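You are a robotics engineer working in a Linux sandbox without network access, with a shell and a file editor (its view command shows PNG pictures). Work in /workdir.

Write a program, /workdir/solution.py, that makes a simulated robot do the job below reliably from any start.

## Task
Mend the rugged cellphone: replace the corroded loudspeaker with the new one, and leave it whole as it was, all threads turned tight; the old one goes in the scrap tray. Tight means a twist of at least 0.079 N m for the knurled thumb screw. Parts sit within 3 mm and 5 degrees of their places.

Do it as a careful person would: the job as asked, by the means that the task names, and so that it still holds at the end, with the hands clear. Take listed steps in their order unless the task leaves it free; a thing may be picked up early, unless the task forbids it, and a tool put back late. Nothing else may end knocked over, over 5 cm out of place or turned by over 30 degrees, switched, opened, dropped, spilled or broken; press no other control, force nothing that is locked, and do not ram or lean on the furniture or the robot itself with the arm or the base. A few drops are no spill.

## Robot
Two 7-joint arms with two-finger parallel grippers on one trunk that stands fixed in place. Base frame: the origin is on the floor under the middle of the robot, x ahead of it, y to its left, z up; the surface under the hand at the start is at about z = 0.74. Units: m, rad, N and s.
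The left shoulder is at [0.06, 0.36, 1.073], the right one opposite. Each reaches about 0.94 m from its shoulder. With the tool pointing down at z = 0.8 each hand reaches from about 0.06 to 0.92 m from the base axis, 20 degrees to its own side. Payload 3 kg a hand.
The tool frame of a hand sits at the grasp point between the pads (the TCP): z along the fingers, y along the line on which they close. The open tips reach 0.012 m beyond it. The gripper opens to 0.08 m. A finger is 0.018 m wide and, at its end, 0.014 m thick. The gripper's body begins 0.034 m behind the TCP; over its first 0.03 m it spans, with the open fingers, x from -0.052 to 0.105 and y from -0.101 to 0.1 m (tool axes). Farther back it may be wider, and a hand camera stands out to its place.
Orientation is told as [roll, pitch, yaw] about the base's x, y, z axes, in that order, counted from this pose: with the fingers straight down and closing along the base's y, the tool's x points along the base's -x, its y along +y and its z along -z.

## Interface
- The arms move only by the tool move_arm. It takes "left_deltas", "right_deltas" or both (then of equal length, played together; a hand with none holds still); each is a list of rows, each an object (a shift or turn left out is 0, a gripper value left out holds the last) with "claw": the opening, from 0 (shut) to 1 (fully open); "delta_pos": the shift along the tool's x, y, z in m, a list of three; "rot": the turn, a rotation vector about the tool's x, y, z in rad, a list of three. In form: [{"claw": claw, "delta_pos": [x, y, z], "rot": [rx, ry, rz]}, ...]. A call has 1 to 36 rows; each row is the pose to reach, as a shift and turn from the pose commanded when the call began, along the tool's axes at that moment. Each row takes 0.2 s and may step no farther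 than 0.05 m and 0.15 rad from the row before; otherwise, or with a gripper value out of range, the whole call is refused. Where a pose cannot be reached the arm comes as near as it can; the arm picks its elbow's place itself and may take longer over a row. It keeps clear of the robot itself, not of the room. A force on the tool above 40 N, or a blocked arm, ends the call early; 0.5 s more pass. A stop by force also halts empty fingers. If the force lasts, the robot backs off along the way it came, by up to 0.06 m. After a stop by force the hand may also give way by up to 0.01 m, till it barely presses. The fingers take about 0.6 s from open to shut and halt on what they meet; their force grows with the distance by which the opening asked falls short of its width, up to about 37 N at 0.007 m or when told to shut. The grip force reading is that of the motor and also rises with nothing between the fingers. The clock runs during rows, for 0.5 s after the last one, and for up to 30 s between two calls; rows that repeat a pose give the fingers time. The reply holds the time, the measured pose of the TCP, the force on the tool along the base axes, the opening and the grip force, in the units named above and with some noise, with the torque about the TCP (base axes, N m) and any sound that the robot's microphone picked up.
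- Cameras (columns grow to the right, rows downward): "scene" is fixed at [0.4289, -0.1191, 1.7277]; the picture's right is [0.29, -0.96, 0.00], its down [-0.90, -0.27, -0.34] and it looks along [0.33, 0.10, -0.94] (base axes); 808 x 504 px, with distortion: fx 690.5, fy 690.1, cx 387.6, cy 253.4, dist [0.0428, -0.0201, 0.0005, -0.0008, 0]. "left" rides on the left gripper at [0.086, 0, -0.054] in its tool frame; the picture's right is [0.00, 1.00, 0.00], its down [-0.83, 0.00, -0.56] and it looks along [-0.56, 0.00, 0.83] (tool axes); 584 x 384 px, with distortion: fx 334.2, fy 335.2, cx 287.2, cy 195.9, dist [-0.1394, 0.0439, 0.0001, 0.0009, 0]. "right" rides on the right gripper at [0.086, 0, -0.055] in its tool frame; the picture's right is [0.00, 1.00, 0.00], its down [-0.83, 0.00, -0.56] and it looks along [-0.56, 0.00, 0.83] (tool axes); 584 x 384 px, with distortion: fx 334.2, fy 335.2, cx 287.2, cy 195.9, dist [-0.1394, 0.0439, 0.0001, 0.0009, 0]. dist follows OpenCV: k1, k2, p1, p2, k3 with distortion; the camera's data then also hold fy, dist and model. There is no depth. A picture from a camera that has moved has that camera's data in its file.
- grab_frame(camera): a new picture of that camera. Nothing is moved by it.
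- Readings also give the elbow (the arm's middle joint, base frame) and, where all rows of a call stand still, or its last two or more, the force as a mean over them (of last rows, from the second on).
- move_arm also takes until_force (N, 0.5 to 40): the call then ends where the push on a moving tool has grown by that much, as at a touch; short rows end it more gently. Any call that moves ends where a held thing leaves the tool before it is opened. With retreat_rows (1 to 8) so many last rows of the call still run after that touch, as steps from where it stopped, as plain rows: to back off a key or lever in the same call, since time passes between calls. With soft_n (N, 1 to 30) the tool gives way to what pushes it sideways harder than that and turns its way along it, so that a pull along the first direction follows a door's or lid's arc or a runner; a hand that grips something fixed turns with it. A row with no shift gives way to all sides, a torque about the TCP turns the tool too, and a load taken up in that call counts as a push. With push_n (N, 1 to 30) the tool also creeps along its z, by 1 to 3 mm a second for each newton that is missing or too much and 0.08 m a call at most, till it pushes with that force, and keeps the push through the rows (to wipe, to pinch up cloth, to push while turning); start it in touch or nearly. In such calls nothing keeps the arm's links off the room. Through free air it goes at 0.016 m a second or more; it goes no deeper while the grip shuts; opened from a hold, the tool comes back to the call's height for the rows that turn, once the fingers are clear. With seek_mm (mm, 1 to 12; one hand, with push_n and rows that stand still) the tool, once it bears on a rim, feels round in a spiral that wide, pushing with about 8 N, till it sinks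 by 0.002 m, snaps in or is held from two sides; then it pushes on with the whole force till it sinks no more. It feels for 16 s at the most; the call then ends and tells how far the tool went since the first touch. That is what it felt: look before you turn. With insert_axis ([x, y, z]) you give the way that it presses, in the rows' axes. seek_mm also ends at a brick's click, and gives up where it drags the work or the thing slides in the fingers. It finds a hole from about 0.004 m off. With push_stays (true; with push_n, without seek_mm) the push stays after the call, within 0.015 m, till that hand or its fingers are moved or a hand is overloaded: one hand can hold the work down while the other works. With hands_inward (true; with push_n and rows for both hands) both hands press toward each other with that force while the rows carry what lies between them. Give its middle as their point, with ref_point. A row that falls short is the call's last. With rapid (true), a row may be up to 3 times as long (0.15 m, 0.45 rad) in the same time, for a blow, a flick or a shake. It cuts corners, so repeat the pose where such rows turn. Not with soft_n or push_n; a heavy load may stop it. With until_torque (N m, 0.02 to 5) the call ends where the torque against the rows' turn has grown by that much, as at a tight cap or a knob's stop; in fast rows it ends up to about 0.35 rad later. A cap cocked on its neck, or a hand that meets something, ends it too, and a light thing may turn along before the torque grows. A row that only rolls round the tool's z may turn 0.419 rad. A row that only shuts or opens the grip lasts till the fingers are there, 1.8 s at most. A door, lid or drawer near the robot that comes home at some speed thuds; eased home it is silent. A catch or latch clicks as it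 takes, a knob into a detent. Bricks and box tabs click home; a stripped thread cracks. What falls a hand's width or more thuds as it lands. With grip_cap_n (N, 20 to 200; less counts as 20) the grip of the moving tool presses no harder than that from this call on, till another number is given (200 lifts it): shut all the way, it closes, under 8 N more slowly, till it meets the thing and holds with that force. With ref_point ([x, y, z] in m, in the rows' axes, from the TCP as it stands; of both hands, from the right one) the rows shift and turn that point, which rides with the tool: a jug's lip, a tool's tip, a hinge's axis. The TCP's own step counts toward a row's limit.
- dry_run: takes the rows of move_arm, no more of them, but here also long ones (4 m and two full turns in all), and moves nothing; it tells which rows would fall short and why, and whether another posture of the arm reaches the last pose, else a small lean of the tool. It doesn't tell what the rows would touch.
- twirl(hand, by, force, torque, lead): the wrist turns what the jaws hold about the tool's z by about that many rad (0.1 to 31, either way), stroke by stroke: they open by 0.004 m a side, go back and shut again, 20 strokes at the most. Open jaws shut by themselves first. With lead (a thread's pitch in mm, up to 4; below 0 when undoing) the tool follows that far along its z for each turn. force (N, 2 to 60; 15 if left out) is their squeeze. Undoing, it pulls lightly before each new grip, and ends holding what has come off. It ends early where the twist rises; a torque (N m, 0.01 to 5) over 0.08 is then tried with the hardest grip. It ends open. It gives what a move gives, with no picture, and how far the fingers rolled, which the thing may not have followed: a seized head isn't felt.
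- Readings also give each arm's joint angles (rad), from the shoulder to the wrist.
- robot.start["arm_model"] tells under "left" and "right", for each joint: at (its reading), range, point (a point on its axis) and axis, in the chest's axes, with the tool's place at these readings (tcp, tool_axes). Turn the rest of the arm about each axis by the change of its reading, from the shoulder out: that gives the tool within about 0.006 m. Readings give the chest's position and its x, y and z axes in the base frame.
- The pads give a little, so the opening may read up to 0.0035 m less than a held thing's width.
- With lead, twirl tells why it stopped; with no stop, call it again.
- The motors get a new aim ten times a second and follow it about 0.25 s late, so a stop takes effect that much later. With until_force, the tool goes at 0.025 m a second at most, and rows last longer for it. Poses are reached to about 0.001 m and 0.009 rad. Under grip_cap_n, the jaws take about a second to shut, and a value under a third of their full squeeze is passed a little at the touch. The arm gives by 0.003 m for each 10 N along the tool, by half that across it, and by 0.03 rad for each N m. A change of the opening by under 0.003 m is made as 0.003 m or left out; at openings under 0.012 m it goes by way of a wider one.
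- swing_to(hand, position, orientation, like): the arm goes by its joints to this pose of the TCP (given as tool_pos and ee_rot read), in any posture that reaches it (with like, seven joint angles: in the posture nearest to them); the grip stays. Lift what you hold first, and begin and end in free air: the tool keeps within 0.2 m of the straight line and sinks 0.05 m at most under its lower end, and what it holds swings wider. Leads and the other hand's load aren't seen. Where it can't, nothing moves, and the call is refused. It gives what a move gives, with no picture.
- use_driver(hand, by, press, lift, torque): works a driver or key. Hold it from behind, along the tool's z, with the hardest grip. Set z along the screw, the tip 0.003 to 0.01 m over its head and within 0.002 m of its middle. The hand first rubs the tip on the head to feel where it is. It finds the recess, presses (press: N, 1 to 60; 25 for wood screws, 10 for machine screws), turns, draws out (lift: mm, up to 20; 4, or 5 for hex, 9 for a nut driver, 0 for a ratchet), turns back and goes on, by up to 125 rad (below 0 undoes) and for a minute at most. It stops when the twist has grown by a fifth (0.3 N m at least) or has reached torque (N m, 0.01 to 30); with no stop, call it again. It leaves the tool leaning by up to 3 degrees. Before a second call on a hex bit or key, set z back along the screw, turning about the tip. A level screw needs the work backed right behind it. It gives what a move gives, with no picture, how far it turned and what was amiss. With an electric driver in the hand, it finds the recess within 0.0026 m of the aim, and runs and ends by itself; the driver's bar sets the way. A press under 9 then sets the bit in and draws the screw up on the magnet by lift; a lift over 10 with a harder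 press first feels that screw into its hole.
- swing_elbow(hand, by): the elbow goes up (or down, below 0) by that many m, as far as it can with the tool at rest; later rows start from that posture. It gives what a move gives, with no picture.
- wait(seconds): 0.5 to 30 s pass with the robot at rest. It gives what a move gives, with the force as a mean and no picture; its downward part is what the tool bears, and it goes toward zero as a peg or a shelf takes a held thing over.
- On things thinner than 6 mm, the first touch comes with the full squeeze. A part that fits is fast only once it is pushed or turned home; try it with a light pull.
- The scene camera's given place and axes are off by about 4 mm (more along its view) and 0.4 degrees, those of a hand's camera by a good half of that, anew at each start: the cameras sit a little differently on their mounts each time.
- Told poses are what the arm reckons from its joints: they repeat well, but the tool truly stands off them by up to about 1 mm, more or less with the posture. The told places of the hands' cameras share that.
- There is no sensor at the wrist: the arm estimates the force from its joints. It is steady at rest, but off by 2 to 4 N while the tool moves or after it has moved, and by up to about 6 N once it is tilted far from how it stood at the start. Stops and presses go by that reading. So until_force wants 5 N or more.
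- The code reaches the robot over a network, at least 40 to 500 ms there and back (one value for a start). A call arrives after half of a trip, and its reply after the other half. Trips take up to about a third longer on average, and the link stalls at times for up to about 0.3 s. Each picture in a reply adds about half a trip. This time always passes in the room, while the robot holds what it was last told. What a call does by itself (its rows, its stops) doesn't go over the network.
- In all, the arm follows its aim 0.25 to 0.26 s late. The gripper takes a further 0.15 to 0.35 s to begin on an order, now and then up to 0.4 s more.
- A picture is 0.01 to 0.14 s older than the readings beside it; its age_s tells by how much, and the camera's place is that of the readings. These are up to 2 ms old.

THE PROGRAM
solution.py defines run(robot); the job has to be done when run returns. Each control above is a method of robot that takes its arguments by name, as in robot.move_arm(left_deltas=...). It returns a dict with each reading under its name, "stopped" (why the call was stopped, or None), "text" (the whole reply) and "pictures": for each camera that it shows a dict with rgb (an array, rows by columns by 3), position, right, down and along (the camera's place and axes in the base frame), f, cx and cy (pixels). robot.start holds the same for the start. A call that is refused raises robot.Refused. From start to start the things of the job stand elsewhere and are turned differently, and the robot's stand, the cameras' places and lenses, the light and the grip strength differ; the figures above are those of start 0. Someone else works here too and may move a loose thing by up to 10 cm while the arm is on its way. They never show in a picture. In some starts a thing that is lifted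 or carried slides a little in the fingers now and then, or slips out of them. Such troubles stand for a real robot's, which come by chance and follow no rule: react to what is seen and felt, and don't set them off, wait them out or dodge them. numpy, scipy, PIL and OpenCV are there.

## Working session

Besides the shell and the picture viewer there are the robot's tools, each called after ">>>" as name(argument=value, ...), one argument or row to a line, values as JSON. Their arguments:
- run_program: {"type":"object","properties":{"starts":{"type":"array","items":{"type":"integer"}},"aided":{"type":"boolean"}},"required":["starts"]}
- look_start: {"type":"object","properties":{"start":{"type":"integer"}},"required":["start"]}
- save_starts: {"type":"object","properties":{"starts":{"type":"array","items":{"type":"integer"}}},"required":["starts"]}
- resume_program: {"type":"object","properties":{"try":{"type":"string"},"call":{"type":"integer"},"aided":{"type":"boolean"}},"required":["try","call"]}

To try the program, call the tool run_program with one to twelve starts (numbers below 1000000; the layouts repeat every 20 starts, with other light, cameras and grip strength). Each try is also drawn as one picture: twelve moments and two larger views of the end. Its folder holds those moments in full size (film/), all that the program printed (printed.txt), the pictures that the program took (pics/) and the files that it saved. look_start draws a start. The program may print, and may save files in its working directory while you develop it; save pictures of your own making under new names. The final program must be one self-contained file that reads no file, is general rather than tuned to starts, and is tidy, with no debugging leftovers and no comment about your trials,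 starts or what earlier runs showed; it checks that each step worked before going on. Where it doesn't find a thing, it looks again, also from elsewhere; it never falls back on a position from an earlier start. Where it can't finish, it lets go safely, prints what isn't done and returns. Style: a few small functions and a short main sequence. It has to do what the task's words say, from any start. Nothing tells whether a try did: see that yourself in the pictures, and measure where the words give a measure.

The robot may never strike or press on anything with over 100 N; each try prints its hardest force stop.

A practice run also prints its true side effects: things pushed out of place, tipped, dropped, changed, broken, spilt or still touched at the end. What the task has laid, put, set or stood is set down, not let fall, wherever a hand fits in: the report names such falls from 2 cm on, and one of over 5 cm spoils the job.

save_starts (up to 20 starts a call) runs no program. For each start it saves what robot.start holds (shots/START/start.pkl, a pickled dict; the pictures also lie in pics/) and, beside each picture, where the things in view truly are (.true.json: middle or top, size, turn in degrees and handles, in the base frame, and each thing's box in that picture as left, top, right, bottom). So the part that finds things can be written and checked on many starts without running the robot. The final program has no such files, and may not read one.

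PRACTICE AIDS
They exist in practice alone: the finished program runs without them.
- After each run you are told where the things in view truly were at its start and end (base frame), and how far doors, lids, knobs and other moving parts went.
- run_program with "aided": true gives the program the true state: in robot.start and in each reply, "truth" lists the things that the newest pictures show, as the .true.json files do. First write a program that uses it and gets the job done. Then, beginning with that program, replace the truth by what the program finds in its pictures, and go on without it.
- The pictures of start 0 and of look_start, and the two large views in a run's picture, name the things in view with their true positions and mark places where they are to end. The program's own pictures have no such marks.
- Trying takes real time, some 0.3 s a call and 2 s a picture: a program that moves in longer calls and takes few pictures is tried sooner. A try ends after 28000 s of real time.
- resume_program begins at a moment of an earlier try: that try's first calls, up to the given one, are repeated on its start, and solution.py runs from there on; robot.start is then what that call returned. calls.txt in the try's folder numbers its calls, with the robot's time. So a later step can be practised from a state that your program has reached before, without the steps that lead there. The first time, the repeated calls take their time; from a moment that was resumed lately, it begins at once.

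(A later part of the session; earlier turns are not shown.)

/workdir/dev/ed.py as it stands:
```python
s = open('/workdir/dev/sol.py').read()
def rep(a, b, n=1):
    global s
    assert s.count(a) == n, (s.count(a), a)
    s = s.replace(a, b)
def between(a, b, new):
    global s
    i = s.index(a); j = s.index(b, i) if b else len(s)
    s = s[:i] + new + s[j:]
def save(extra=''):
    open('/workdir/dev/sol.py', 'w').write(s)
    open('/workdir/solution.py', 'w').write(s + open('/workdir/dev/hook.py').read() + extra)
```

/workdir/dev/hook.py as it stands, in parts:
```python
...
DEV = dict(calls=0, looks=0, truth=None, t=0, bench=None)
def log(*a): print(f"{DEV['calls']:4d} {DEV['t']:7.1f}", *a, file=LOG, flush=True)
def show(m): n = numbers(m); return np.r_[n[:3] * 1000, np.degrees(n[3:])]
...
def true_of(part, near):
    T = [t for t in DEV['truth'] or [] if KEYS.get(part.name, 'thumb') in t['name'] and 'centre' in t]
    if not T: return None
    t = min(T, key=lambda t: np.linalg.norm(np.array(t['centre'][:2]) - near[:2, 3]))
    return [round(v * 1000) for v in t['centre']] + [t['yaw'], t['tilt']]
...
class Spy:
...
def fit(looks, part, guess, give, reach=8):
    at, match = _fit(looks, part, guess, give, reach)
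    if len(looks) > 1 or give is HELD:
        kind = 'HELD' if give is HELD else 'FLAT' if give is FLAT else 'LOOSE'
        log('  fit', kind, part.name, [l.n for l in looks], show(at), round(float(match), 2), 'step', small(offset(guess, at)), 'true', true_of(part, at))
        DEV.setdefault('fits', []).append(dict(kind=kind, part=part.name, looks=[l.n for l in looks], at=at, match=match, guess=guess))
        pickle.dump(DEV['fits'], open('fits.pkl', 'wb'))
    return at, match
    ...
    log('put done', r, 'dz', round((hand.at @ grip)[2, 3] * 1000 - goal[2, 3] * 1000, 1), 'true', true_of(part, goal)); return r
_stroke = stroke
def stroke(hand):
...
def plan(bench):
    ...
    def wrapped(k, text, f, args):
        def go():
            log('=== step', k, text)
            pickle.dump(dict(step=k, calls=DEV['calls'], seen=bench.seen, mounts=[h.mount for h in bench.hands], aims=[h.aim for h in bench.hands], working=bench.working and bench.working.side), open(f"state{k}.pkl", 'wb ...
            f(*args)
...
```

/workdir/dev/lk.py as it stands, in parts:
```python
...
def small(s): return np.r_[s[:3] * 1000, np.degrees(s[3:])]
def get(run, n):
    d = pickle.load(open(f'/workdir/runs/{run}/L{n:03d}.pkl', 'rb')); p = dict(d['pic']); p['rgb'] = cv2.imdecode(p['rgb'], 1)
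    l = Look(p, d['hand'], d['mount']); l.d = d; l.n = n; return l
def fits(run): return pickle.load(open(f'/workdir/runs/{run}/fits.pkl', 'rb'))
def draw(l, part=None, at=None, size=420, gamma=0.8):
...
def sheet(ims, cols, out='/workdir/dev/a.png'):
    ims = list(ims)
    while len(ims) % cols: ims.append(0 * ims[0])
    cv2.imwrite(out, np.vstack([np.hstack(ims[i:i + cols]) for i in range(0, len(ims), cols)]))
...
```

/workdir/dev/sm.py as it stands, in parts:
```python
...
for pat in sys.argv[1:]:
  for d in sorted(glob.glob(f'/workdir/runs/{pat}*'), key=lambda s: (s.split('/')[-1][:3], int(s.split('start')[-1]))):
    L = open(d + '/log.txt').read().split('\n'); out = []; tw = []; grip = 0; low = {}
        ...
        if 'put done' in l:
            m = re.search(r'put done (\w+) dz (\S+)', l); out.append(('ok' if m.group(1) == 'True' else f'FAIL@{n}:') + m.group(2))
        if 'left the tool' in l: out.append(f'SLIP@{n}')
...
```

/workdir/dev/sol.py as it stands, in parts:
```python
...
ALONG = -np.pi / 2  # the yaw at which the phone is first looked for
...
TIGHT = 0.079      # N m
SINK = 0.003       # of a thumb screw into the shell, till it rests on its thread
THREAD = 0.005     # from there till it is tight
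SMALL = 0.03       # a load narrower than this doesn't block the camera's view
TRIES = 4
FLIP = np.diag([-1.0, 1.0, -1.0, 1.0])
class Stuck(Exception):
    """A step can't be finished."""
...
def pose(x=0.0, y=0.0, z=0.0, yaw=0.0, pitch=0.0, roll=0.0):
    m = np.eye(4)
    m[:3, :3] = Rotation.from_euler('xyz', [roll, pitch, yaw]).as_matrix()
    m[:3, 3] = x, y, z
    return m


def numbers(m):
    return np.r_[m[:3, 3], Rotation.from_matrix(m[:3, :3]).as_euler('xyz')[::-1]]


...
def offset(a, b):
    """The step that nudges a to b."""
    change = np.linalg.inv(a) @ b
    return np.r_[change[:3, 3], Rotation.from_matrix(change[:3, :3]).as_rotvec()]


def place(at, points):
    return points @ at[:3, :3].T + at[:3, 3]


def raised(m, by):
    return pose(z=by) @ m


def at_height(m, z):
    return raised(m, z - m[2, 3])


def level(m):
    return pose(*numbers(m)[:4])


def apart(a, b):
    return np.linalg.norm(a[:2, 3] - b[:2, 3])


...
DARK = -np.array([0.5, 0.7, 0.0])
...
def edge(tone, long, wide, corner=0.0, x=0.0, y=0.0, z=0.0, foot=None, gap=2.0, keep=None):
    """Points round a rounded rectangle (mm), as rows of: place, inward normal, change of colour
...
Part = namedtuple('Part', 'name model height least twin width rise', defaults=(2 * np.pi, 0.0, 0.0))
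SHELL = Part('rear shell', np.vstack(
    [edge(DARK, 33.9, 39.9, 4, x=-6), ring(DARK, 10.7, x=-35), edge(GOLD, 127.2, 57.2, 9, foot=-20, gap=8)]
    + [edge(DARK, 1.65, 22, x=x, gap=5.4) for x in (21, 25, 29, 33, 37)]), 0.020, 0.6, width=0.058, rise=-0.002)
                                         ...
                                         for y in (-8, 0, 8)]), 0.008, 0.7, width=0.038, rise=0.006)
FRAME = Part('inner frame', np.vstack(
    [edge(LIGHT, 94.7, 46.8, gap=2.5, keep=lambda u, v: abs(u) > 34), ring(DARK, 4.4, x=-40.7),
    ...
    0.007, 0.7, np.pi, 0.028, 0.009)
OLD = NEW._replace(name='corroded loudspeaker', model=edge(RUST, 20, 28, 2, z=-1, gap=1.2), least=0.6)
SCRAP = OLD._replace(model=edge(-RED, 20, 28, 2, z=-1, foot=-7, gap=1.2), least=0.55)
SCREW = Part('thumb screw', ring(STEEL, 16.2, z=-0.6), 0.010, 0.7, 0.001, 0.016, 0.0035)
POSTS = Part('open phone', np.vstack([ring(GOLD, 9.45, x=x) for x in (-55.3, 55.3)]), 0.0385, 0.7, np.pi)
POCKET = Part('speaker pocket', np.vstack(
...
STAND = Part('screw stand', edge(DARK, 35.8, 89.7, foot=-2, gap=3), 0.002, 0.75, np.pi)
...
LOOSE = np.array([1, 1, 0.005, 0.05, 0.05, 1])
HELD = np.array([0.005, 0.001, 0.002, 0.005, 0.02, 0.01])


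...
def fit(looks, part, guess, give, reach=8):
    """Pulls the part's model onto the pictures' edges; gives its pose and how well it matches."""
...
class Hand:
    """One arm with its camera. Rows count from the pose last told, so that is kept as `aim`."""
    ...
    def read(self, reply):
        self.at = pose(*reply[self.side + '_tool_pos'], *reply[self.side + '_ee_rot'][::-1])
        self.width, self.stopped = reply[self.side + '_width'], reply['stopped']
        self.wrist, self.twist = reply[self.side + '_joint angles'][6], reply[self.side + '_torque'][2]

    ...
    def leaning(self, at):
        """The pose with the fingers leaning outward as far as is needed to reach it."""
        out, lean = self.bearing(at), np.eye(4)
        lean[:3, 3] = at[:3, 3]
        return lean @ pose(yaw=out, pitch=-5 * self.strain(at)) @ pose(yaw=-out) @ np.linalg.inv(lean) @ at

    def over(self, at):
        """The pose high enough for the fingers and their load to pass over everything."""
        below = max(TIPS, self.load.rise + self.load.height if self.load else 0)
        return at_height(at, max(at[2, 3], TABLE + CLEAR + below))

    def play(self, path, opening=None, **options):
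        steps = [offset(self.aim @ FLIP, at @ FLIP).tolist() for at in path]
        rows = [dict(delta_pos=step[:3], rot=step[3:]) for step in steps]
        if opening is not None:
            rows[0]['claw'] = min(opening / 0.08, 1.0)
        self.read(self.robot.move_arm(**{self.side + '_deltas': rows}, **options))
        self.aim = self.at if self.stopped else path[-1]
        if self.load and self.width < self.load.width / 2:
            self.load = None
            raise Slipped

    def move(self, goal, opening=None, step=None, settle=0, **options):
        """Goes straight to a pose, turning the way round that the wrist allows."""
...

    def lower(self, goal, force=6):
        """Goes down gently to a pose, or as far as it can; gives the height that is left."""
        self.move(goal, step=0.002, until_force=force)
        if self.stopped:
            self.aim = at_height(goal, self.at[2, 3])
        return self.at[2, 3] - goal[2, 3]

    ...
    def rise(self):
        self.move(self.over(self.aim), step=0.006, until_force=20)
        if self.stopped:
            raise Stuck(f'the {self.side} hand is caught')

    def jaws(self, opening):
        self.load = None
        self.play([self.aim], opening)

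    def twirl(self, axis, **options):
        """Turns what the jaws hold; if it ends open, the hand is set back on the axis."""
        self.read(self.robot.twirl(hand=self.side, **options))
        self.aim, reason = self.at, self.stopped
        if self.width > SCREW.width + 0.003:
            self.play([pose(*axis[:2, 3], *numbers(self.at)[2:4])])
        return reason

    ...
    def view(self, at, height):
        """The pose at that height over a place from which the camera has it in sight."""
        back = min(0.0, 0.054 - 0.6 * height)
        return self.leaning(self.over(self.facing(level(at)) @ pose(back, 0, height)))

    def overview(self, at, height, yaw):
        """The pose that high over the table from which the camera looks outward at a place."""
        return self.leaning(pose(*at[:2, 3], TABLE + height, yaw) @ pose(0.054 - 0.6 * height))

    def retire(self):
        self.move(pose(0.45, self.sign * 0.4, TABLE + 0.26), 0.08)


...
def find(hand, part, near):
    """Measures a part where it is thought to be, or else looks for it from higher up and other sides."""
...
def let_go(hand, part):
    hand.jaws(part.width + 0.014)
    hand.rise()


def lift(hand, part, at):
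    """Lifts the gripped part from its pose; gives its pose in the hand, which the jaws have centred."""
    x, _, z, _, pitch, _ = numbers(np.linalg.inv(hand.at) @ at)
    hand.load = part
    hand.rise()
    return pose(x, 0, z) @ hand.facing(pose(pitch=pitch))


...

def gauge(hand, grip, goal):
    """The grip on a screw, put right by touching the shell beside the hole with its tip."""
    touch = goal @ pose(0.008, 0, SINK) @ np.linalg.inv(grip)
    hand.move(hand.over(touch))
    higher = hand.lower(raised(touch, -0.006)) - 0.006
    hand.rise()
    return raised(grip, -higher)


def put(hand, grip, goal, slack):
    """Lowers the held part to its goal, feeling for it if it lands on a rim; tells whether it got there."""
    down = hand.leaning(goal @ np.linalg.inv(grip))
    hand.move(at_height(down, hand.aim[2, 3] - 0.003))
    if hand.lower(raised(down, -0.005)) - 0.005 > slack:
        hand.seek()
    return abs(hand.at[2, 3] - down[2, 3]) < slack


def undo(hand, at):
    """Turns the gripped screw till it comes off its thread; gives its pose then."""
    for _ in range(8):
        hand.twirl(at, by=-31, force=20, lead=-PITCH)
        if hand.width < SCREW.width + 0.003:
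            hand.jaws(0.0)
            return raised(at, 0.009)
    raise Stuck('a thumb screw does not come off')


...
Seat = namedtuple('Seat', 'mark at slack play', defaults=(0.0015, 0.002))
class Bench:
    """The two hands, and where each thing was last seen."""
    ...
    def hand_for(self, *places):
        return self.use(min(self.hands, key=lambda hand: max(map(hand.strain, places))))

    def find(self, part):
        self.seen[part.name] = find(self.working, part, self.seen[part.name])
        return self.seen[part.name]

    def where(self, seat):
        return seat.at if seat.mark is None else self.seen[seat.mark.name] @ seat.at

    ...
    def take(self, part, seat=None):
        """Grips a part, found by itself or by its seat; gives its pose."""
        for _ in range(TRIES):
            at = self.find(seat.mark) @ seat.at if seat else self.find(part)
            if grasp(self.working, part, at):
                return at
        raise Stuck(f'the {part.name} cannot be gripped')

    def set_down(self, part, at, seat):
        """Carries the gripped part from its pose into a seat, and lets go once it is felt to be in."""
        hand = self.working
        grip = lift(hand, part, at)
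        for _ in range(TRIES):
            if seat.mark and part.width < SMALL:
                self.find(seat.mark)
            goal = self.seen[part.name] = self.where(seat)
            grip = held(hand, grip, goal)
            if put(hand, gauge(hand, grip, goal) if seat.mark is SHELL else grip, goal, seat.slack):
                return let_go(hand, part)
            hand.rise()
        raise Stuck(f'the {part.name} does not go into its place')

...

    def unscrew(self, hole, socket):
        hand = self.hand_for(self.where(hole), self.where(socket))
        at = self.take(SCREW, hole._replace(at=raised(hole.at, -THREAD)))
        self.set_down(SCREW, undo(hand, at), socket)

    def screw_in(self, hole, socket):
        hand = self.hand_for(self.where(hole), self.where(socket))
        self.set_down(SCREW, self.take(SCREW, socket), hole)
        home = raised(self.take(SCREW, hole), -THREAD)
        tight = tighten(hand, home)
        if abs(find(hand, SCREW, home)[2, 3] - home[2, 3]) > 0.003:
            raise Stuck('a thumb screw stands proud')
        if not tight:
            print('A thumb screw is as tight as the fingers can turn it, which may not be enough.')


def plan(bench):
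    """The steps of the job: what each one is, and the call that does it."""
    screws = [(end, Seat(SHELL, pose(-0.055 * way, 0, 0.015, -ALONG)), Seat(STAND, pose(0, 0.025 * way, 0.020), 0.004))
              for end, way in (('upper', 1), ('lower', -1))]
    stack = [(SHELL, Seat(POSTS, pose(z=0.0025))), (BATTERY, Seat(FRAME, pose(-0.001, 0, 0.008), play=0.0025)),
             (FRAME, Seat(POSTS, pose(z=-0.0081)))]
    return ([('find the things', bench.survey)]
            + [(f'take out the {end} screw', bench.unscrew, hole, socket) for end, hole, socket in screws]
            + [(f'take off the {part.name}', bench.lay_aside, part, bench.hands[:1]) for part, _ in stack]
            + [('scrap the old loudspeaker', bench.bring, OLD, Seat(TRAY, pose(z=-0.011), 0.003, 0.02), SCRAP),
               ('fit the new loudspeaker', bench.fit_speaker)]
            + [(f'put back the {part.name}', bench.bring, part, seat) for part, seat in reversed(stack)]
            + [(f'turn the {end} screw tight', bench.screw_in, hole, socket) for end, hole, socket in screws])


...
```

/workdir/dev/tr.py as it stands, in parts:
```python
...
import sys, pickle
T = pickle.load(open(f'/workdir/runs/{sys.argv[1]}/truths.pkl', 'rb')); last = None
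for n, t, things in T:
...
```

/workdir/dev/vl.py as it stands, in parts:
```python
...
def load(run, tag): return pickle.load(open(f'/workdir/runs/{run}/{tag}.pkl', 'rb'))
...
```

>>> run_program(
  starts=[4],
  aided=true,
)

```text
start 4: the program ran to its end; ended at 120 s after 85 calls; force stops 0; side effects: none; picture: runs/023_start4/film.png
truly, at the start (base frame, m): new loudspeaker middle [0.694, -0.059, 0.755], turned -105.0 degrees; yellow rear shell middle [0.608, 0.11, 0.771], turned -90.0 degrees; knurled thumb screw middle [0.608, 0.165, 0.782], turned -90.0 degrees; knurled thumb screw middle [0.608, 0.055, 0.782], turned -90.0 degrees; scrap tray top [0.538, -0.13, 0.744], turned -90.0 degrees; rugged cellphone middle [0.608, 0.11, 0.766], turned -90.0 degrees; scrap tray middle [0.538, -0.13, 0.751], turned -90.0 degrees; screw stand middle [0.688, 0.31, 0.746], turned -90.0 degrees; spare part rest middle [0.694, -0.059, 0.746], turned -105.0 degrees; leaflet middle [0.897, 0.101, 0.873], turned -82.0 degrees
truly, at the end (base frame, m): new loudspeaker middle [0.694, -0.059, 0.755], turned -105.0 degrees; yellow rear shell middle [0.608, 0.11, 0.771], turned -90.0 degrees; knurled thumb screw middle [0.608, 0.165, 0.782], turned -90.0 degrees; knurled thumb screw middle [0.608, 0.055, 0.782], turned -90.0 degrees; scrap tray top [0.538, -0.13, 0.744], turned -90.0 degrees; spare part rest middle [0.694, -0.059, 0.746], turned -105.0 degrees; rugged cellphone middle [0.608, 0.11, 0.766], turned -90.0 degrees; scrap tray middle [0.538, -0.13, 0.751], turned -90.0 degrees; leaflet middle [0.897, 0.101, 0.873], turned -82.0 degrees; screw stand middle [0.688, 0.31, 0.746], turned -90.0 degrees; module board middle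 [0.603, -0.675, 0.746], turned -90.0 degrees
0.6 0.16 plain [-0.5,-0.2,0.1] [,0.2,-0.4,0.4] [,0.4,-0.3,0.1] [,0.1,-0.1,-0.1] [,0.2,-0.1,-0.1] [,0.4,-0.2,0.4]
0.6 0.16 fix [,0.0,-0.9,-0.6] [,0.3,-0.2,0.3] [0.3,0.3,0.5] [-0.8,0.3,0.0] [0.1,0.2,0.4] [,0.5,-0.3,0.5]
0.6 0.16 fix [-0.1,0.2,0.3] [0.1,0.2,0.6] [0.3,0.2,0.2] [,0.0,-0.1,0.1] [0.0,0.0,0.4] [0.1,0.1,0.8]
0.75 0.3 plain [,0.5,-0.1,0.3] [0.4,0.1,0.6] [0.6,0.0,0.5] [0.3,0.2,0.2] [0.3,0.1,0.8] [-0.1,0.3,0.8]
0.75 0.3 fix [-0.4,0.0,0.2] [-0.3,0.0,0.5] [,0.6,-0.1,-0.3] [-0.5,-0.2,0.2] [0.7,0.1,0.3] [0.2,0.1,0.5]
0.75 0.3 fix [0.7,0.2,0.2] [0.2,0.2,0.0] [-0.8,0.2,0.4] [,0.5,0.0,-0.2] [-0.5,0.0,-0.1] [,1.0,-0.1,0.0]
0.6 0.05 plain [,0.5,-0.1,-0.8] [,0.2,0.0,-0.6] [,0.2,-0.3,0.0] [0.4,0.2,0.1] [,0.3,0.3,-0.1] [0.4,0.4,0.1]
0.6 0.05 fix [,0.5,-0.0,-0.4] [0.2,0.7,0.2] [,0.4,-0.1,0.8] [-0.4,-0.2,0.0] [,0.4,0.1,-0.2] [,0.0,-0.1,-0.1]
0.6 0.05 fix [-0.8,0.5,-0.3] [,0.2,-0.2,0.1] [,0.3,-0.4,0.5] [-0.2,0.2,0.6] [0.0,0.6,0.2] [,0.0,-0.2,0.0]
0.7 -0.05 plain [-0.2,0.3,-0.2] [0.2,0.2,0.2] [0.1,0.1,0.4] [0.3,0.0,0.4] [0.6,0.1,0.1] [0.3,0.1,0.3]
0.7 -0.05 fix [-0.1,0.1,0.3] [0.1,0.3,0.6] [0.2,0.0,0.1] [,0.0,-0.1,0.3] [-0.1,0.0,0.3] [-0.2,-0.1,-0.1]
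0.7 -0.05 fix [,0.9,-0.3,0.0] [0.0,0.4,0.4] [0.0,0.3,0.7] [,0.4,-0.2,0.6] [,0.0,-0.3,0.8] [-0.2,-0.2,0.0]
```

```bash
cd /workdir/dev; cat > x1.py <<'E'
def run(robot):
    h = Hand(robot, 'left'); Hand(robot, 'right').retire()
    g = pose(0.5, 0.3, 0.765); h.move(raised(g, 0.1), 0.0); h.move(g)
    def mean_miss():
        m = []
        for k in range(4):
            h.move(raised(g, 0.01 + 0.004 * (k % 2))); m.append(h.at[:2, 3] - g[:2, 3])
        return np.mean(m, 0) * 1000
    print('first', mean_miss())
    for k in range(8):
        h.move(raised(g, -0.02), step=0.002, until_force=6) if k % 2 else h.play([raised(h.aim, -0.002 * i) for i in range(1, 16)], until_force=6)
        if k == 0: print(h.stopped)
        m = (h.at[:2, 3] - g[:2, 3]) * 1000
        h.aim = h.at
        print('touch miss', m, 'z', round(h.at[2, 3] * 1000, 1), 'after', mean_miss())
    for k in range(8):
        h.lower(raised(g, -0.02))
        m = (h.at[:2, 3] - g[:2, 3]) * 1000
        print('B touch miss', m, 'after', mean_miss())
E
cat sol.py hook.py x1.py > ../solution.py
```

```text
(no output)
```

>>> run_program(
  starts=[4],
  aided=true,
)

```text
start 4: the program ran to its end; ended at 132 s after 87 calls; force stops 0; side effects: none; picture: runs/024_start4/film.png
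truly, at the start (base frame, m): new loudspeaker middle [0.694, -0.059, 0.755], turned -105.0 degrees; yellow rear shell middle [0.608, 0.11, 0.771], turned -90.0 degrees; knurled thumb screw middle [0.608, 0.165, 0.782], turned -90.0 degrees; knurled thumb screw middle [0.608, 0.055, 0.782], turned -90.0 degrees; scrap tray top [0.538, -0.13, 0.744], turned -90.0 degrees; rugged cellphone middle [0.608, 0.11, 0.766], turned -90.0 degrees; scrap tray middle [0.538, -0.13, 0.751], turned -90.0 degrees; screw stand middle [0.688, 0.31, 0.746], turned -90.0 degrees; spare part rest middle [0.694, -0.059, 0.746], turned -105.0 degrees; leaflet middle [0.897, 0.101, 0.873], turned -82.0 degrees
truly, at the end (base frame, m): new loudspeaker middle [0.694, -0.059, 0.755], turned -105.0 degrees; yellow rear shell middle [0.608, 0.11, 0.771], turned -90.0 degrees; knurled thumb screw middle [0.608, 0.165, 0.782], turned -90.0 degrees; knurled thumb screw middle [0.608, 0.055, 0.782], turned -90.0 degrees; scrap tray top [0.538, -0.13, 0.744], turned -90.0 degrees; screw stand middle [0.688, 0.31, 0.746], turned -90.0 degrees; rugged cellphone middle [0.608, 0.11, 0.766], turned -90.0 degrees; scrap tray middle [0.538, -0.13, 0.751], turned -90.0 degrees; module board middle [0.603, -0.675, 0.746], turned -90.0 degrees; spare part rest middle [0.694, -0.059, 0.746], turned -105.0 degrees; leaflet middle [0.897, 0.101, 0.873], turned -82.0 degrees
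first [0.3 0.0]
stopped in row 15 (left hand): the force on the tool changed by as much as was asked; the commanded pose now lies on the row's line, as far along as the tool got
touch miss [0.4 0.2] z 752.7 after [-0.4 -0.0]
touch miss [-0.2  0.2] z 752.6 after [-0.0 -0.7]
touch miss [-0.3  0.0] z 752.9 after [ 0.4 -0.2]
touch miss [0.6 0.0] z 752.8 after [-0.3 -0.3]
touch miss [-0.1  0.1] z 752.5 after [-0.1 -0.1]
touch miss [-0.2 -0.3] z 752.6 after [ 0.2 -0.1]
touch miss [0.1 0.1] z 752.7 after [0.1 0.1]
touch miss [-0.2  0.2] z 752.8 after [ 0.9 -0.2]
B touch miss [ 1.0 -0.3] after [ 0.6 -0.3]
B touch miss [ 0.1 -0.4] after [ 0.1 -0.3]
B touch miss [0.2 0.0] after [ 0.0 -0.3]
B touch miss [ 0.4 -0.7] after [ 0.1 -0.8]
B touch miss [-0.2 -0.1] after [ 0.1 -0.2]
B touch miss [ 0.2 -0.5] after [-0.0 -0.5]
B touch miss [-0.1 -0.4] after [-0.1 -0.5]
B touch miss [0.3 0.0] after [0.2 0.1]
```

```bash
cd /workdir; cat > dev/sl.py <<'E'
"""sl.py RUN...: slides (held part's true pose against the expected one) and things that jumped"""
import sys, glob, pickle; sys.path.insert(0, '/workdir/dev')
from lk import *
KEY = {'rear shell': 'shell', 'battery': 'battery', 'inner frame': 'frame', 'new loudspeaker': 'new loud', 'corroded loudspeaker': 'corroded'}
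for pat in sys.argv[1:]:
  for d in sorted(glob.glob(f'/workdir/runs/{pat}*')):
    run = d.split('/')[-1]; out = []
    for f in [f for f in fits(run) if f['kind'] == 'HELD']:
        D = pickle.load(open(f"{d}/L{f['looks'][0]:03d}.pkl", 'rb'))
        T = [t for t in D['truth'] or [] if KEY.get(f['part'], 'knurled') in t['name'] and 'centre' in t]
        if not T: continue
        t = min(T, key=lambda t: np.linalg.norm(np.array(t['centre']) - D['hand'][:3, 3]))
        e = place(np.linalg.inv(f['guess']), np.array(t['centre'])) * 1000; e[2] += {'battery': 4, 'inner frame': -1, 'rear shell': 10}.get(f['part'], 9 if 'screw' in f['part'] else 3.5)
        if np.abs(e).max() > 1.8 or t['tilt'] > (5 if 'screw' in f['part'] else 1): out.append(f"{f['part'][-6:]}#{f['looks'][0]}{np.round(e, 1)}t{t['tilt']}")
    last = {}
    for n, _, things in pickle.load(open(d + '/truths.pkl', 'rb')):
        for t in things:
            if 'centre' in t and any(k in t['name'] for k in ('tray', 'stand', 'part rest', 'leaflet', 'cellphone')):
                if t['name'] in last and np.linalg.norm(np.subtract(t['centre'], last[t['name']])) > 0.011: out.append(f"MOVED@{n}:{t['name'][-5:]}")
                last[t['name']] = t['centre']
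    print(run, *out[:8])
E
python dev/sl.py 021 022
```

```text
021_start25  frame#71[-1.90  0.50 -0.10]t0
021_start31  screw#28[0.90 0.50 8.20]t3 peaker#56[1.20 0.30 0.50]t5 peaker#62[ 1.60 -0.50  0.50]t10
022_start40
022_start41
022_start42
022_start43
022_start46  screw#28[-1.10 -0.00  7.00]t1  screw#31[-1.50 -0.40  7.50]t1  screw#34[-1.50  0.20  7.20]t1
022_start47
022_start48 MOVED@368:phone MOVED@370:phone MOVED@372:phone MOVED@374:phone MOVED@376:phone MOVED@378:phone MOVED@380:phone MOVED@382:phone
022_start49 MOVED@388:phone MOVED@390:phone MOVED@392:phone MOVED@394:phone MOVED@396:phone MOVED@398:phone MOVED@400:phone MOVED@402:phone
022_start50
022_start52
022_start53
022_start54
```

```bash
cd /workdir/dev; cat > t14.py <<'E'
from lk import *
import glob
TIP=SCREW._replace(model=edge(DARK,3.2,3.2,1.6,z=-18,gap=0.5,keep=lambda u,v:u<0.2))
ims=[]
for d in sorted(glob.glob('/workdir/runs/02[12]*')):
    run=d.split('/')[-1]; out=[]
    for f in [f for f in fits(run) if f['kind']=='HELD' and 'screw' in f['part']]:
        l=get(run,f['looks'][0]); g=raised(f['guess'],0.0006)
        g=pose(*g[:3,3],numbers(l.hand)[3])
        at,m=fit([l],TIP,g,np.array([0.003,0.003,1e-6,1e-5,1e-5,1e-5]),7)
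        out.append(f"{l.n}:{small(offset(g,at))[:2].round(1)}{m:.1f}".replace(' ',',').replace('[,','[').replace(',,',','))
        if len(ims)<40:
            im=draw(l,TIP,at,200); ims.append(im)
    print(run,*out)
sheet(ims,8)
E
python t14.py
```

```text
021_start25 25:[-0.20,0.20]1.0 30:[0.00,0.00]1.0 92:[-1.40,0.60]0.8 101:[-0.50,-0.30]0.5
021_start31 25:[0.60,-0.00]1.0 28:[0.00,0.00]0.0 33:[-0.30,0.00]1.0 97:[0.70,-0.20]0.7 106:[-0.60,-0.30]0.4
022_start40 25:[1.00,-0.00]1.0 30:[0.90,0.10]1.0 88:[-0.90,1.80]0.2 97:[2.30,-0.10]0.4
022_start41 25:[0.40,0.00]1.0 30:[-0.00,-0.10]1.0 88:[-0.70,0.90]0.7 97:[-0.40,-0.60]0.4
022_start42 25:[0.10,-0.00]0.9 30:[-0.30,0.00]1.0 90:[-1.10,2.90]0.1 99:[-0.00,0.00]0.0
022_start43 25:[0.90,0.10]1.0 30:[0.10,0.20]1.0 88:[0.50,1.70]0.5 97:[0.40,0.00]0.6
022_start46 25:[1.20,0.00]1.0 28:[0.00,0.00]0.0 31:[0.00,0.00]0.0 34:[0.00,0.00]0.0 39:[0.20,-0.10]1.0 97:[-1.30,1.00]0.6 106:[-1.70,0.30]0.6
022_start47 25:[0.70,0.10]1.0 30:[0.40,0.10]1.0 88:[0.10,-1.40]0.4 97:[0.00,0.00]0.0
022_start48 25:[0.20,-0.10]1.0 30:[-0.20,-0.10]1.0 92:[-0.10,1.90]0.5 101:[0.10,-1.10]0.4
022_start49 25:[-0.20,-0.20]1.0 30:[0.70,-0.20]1.0 88:[-1.20,3.00]0.9 97:[-2.00,2.60]0.5
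022_start50 25:[1.00,-0.10]1.0 30:[0.10,-0.10]1.0 88:[0.40,0.70]0.7 97:[0.10,-0.30]0.4
022_start52 25:[0.70,-0.00]1.0 30:[0.70,-0.00]1.0 88:[-0.30,0.10]0.6 97:[-0.40,0.80]0.6
022_start53
022_start54 25:[0.60,-0.20]1.0 30:[0.40,-0.30]1.0
```

View /workdir/dev/a.png

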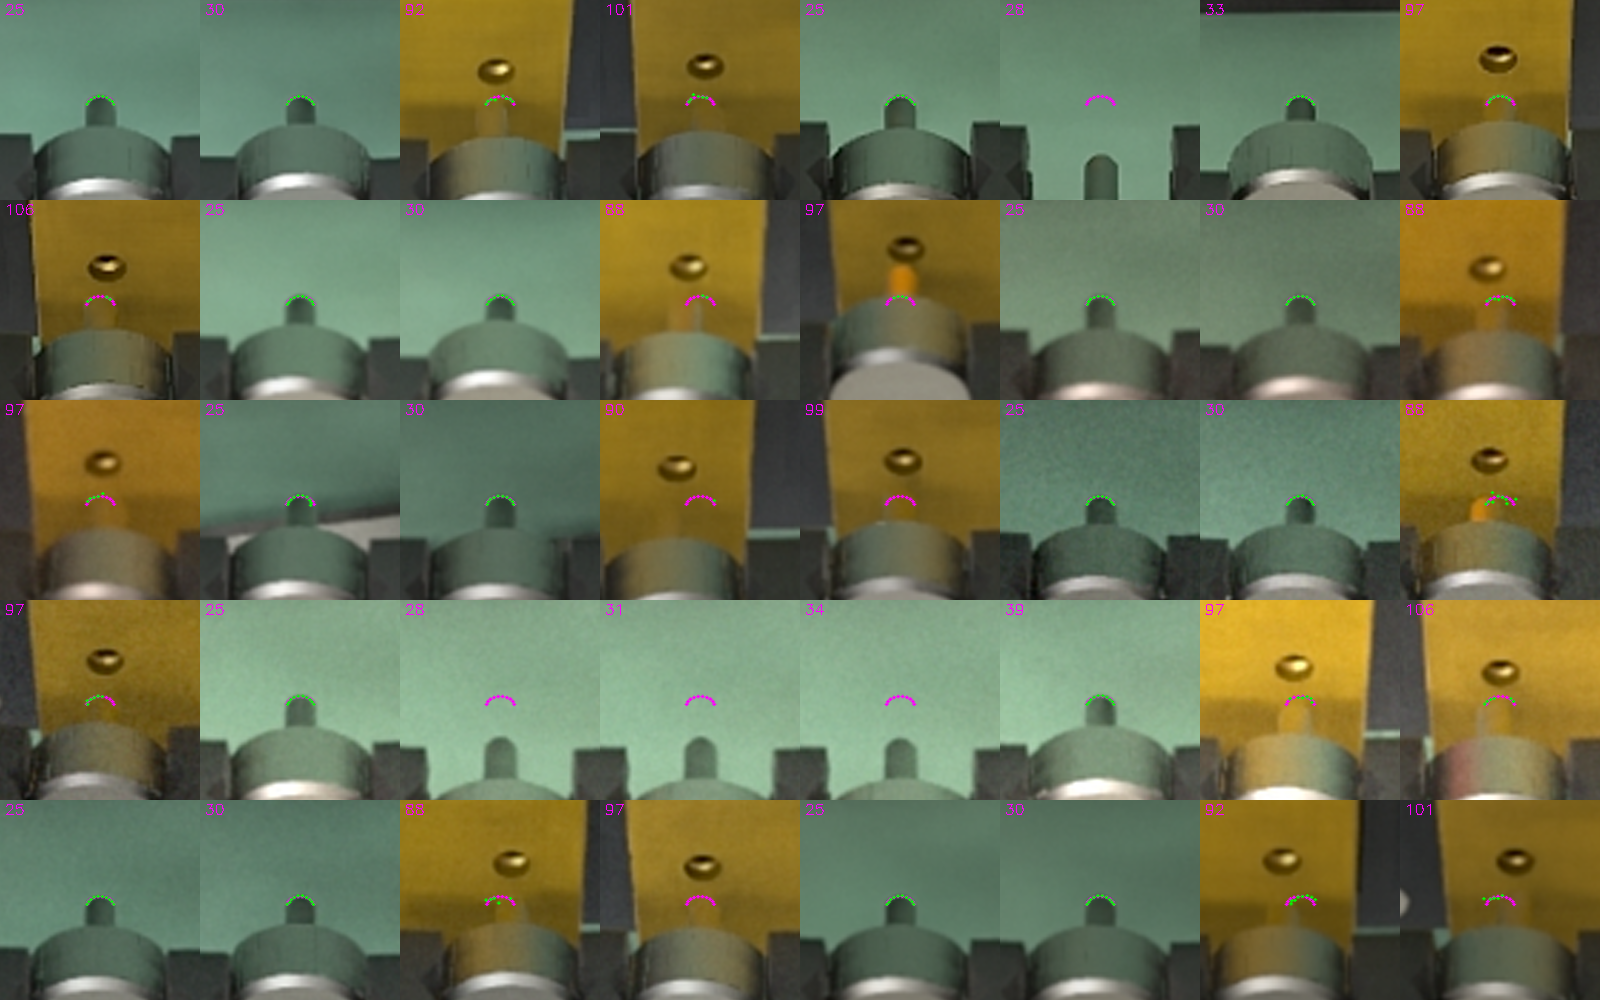

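```bash
cd /workdir/dev; cat > /tmp/e.py <<'E'
import sys; sys.path.insert(0,'/workdir/dev')
from ed import *
rep("POSTS = Part(", "TIP = SCREW._replace(model=edge(DARK, 3.2, 3.2, 1.6, z=-18, gap=0.5, keep=lambda u, v: u < 0.2))\nPOSTS = Part(")
rep("HELD = np.array([0.005, 0.001, 0.002, 0.005, 0.02, 0.01])", "HELD = np.array([0.005, 0.001, 0.002, 0.005, 0.02, 0.01])\nSIDEWAYS = np.array([0.005, 0.002, 1e-6, 1e-5, 1e-5, 1e-5])")
rep("        if self.load and self.width < self.load.width / 2:", "        if self.load and (self.width < self.load.width - 0.005 or 'left the tool' in (self.stopped or '')):")
rep("""    def lower(self, goal, force=6):
        \"\"\"Goes down gently to a pose, or as far as it can; gives the height that is left.\"\"\"
        self.move(goal, step=0.002, until_force=force)""", """    def lower(self, goal, force=6, step=0.002):
        \"\"\"Goes down gently to a pose, or as far as it can; gives the height that is left.\"\"\"
        self.move(goal, step=step, until_force=force)""")
between("def gauge(", "def put(", "")
rep("def undo(hand, at):", '''def insert(hand, look, grip, goal, depth):
    """Feels for a hole with light taps of the held screw, whose tip the look shows; tells whether it went in."""
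    for aside in [np.eye(4)] * 2 + [pose(yaw=turn) @ pose(0.0012) @ pose(yaw=-turn) for turn in np.arange(6) * 2.4]:
        at, match = fit([look], TIP, look.hand @ grip, SIDEWAYS, 14)
        grip = np.linalg.inv(look.hand) @ at if match > TIP.least else grip
        down = hand.leaning(goal @ aside @ np.linalg.inv(grip))
        hand.move(at_height(down, hand.aim[2, 3]))
        hand.lower(raised(down, depth + 0.001))
        sunk = depth + 0.0035 - hand.lower(raised(down, -0.0035), step=0.001)
        if not hand.stopped or sunk > 0.55 * depth:
            return bool(hand.stopped)
        if sunk < 0.002:
            grip = raised(grip, sunk)
        hand.move(raised(hand.aim, max(sunk, 0) + 0.004))
    return False


def undo(hand, at):''')
rep("""    def twirl(self, axis, **options):
        \"\"\"Turns what the jaws hold; if it ends open, the hand is set back on the axis.\"\"\"
        self.read(self.robot.twirl(hand=self.side, **options))
        self.aim, reason = self.at, self.stopped
        if self.width > SCREW.width + 0.003:
            self.play([pose(*axis[:2, 3], *numbers(self.at)[2:4])])
        return reason""", """    def twirl(self, screw, **options):
        \"\"\"Turns a screw; if the jaws end open, they are set back on its head.\"\"\"
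        self.read(self.robot.twirl(hand=self.side, **options))
        self.aim, reason = self.at, self.stopped
        if self.width > SCREW.width + 0.003:
            self.move(pose(*screw[:2, 3], screw[2, 3] + SCREW.rise, numbers(self.at)[3]), step=0.002)
        return reason""")
rep("return raised(at, 0.009)", "return raised(at, 0.0095)")
rep("""            if put(hand, gauge(hand, grip, goal) if seat.mark is SHELL else grip, goal, seat.slack):""", """            if put(hand, grip, goal, seat.slack):""")
between("    def unscrew(self", "        home = raised(", '''    def stand_screw(self, at, seat):
        """Carries the gripped screw from its pose into a hole, and lets go once it is felt to be in."""
        hand = self.working
        grip = lift(hand, SCREW, at)
        for _ in range(TRIES):
            look = hand.look(hand.over(hand.leaning(level(self.seen[STAND.name]))))
            if insert(hand, look, grip, self.find(seat.mark) @ seat.at, seat.slack):
                return let_go(hand, SCREW)
            hand.rise()
        raise Stuck('a thumb screw does not go into its hole')

    def unscrew(self, hole, socket):
        hand = self.hand_for(self.where(hole), self.where(socket))
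        self.stand_screw(undo(hand, self.take(SCREW, hole._replace(at=raised(hole.at, -THREAD)))), socket)

    def screw_in(self, hole, socket):
        hand = self.hand_for(self.where(hole), self.where(socket))
        self.stand_screw(self.take(SCREW, socket), hole)
''')
rep("""    screws = [(end, Seat(SHELL, pose(-0.055 * way, 0, 0.015, -ALONG)), Seat(STAND, pose(0, 0.025 * way, 0.020), 0.004))
              for end, way in (('upper', 1), ('lower', -1))]""", """    screws = [(end, Seat(SHELL, pose(-0.055 * way, 0, 0.0142, -ALONG), 0.0038),
               Seat(STAND, pose(0, 0.025 * way, 0.0205), 0.0085)) for end, way in (('upper', 1), ('lower', -1))]""")
rep("SINK = 0.003       # of a thumb screw into the shell, till it rests on its thread\nTHREAD = 0.005     # from there till it is tight\n", "THREAD = 0.0042    # the way of a thumb screw from resting on its thread to tight\n")
save()
h=open('/workdir/dev/hook.py').read()
h=h.replace("_stroke = stroke", """_insert = insert
def insert(hand, look, grip, goal, depth):
    c = DEV['calls']; log('insert grip', show(grip), 'goal', show(goal)); r = _insert(hand, look, grip, goal, depth)
    log('put done', r, 'dz', round((hand.at @ grip)[2, 3] * 1000 - goal[2, 3] * 1000, 1), 'taps', round((DEV['calls'] - c) / 4), 'true', true_of(SCREW, goal)); return r
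_stroke = stroke""")
h=h.replace("if len(looks) > 1 or give is HELD:\n        kind = 'HELD' if give is HELD else", "if len(looks) > 1 or give is HELD or give is SIDEWAYS:\n        kind = 'HELD' if give is HELD or give is SIDEWAYS else")
h=h.replace("            log('=== step', k, text)", "            log('=== step', k, text); DEV['step'] = k")
h+='''
# fault injection: DROPS[step] = share of the first long carry at which the jaws open
DROPS = {}
_play = Hand.play
def play(self, path, opening=None, **options):
    if self.load and DEV.get('step') in DROPS and apart(self.aim, path[-1]) > 0.06 and not options:
        share = DROPS.pop(DEV['step']); k = int(len(path) * share); path = path[:k + 4]
        steps = [offset(self.aim @ FLIP, at @ FLIP).tolist() for at in path]
        rows = [dict(delta_pos=s[:3], rot=s[3:]) for s in steps]; rows[min(k, len(rows) - 1)]['claw'] = min(1, (self.load.width + 0.012) / 0.08)
        self.read(self.robot.move_arm(**{self.side + '_deltas': rows})); self.aim = path[-1]
        part, self.load = self.load, None; self.play([self.aim] * 5); DEV['dropped'] = part
        log('DROPPED', part.name, 'hand', show(self.at), 'true', true_of(part, self.at))
        raise Slipped
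    return _play(self, path, opening, **options)
Hand.play = play
'''
open('/workdir/dev/hook.py','w').write(h)
save()
E
python /tmp/e.py; sed -i "s/out.append(('ok' if m.group(1) == 'True' else f'FAIL@{n}:') + m.group(2))/t = re.search(r'taps (\\\\d+)', l); out.append(('ok' if m.group(1) == 'True' else f'FAIL@{n}:') + m.group(2) + (f'x{t.group(1)}' if t and t.group(1) != '1' else ''))/" sm.py; grep -n "taps" sm.py | cut -c1-80
cat > x2.py <<'E'
def run(robot):
    robot = Spy(robot); rng = np.random.default_rng(int(robot.start['left_tool_pos'][0] * 1e4))
    DROPS.update({k: rng.uniform(0, 0.85) for k in range(1, 8)})
    bench = Bench(robot); D = []
    def bring(self, part, seat, there=None):
        hand = self.hand_for(self.seen[part.name], self.where(seat))
        self.set_down(part, self.take(part), seat)
    Bench.bring = bring
    for text, go in plan(bench)[:8]:
        try: go()
        except Stuck as e: log('STUCK', e); break
        except Slipped:
            hand, part = bench.working, DEV.get('dropped', SCREW); lost = hand.at; hand.jaws(0.08)
            ns = [hand.look(hand.overview(lost, 0.17, yaw)).n for yaw in (0, 0.6, -0.6)]
            t = true_of(part, lost); print(part.name[-7:], t and [t[0] - round(lost[0, 3] * 1000), t[1] - round(lost[1, 3] * 1000), *t[2:]], end='; ')
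            if t:
                at = pose(t[0] / 1000, t[1] / 1000, t[2] / 1000 + 0.005)
                if part is SCREW: ns += [hand.look(hand.view(at @ pose(yaw=y), 0.05)).n for y in (0.8, -0.8, -2.2)]
            D.append(dict(part=part.name, lost=lost, looks=ns, true=t)); pickle.dump(D, open('drops.pkl', 'wb'))
    pickle.dump(TRUTHS, open('truths.pkl', 'wb'))
E
cat sol.py hook.py x2.py > ../solution.py; python -c "
import runpy; runpy.run_path('/workdir/solution.py')" ; rm -f log.txt
```

```text
14:            m = re.search(r'put done (\w+) dz (\S+)', l); t = re.search(r'tap
```

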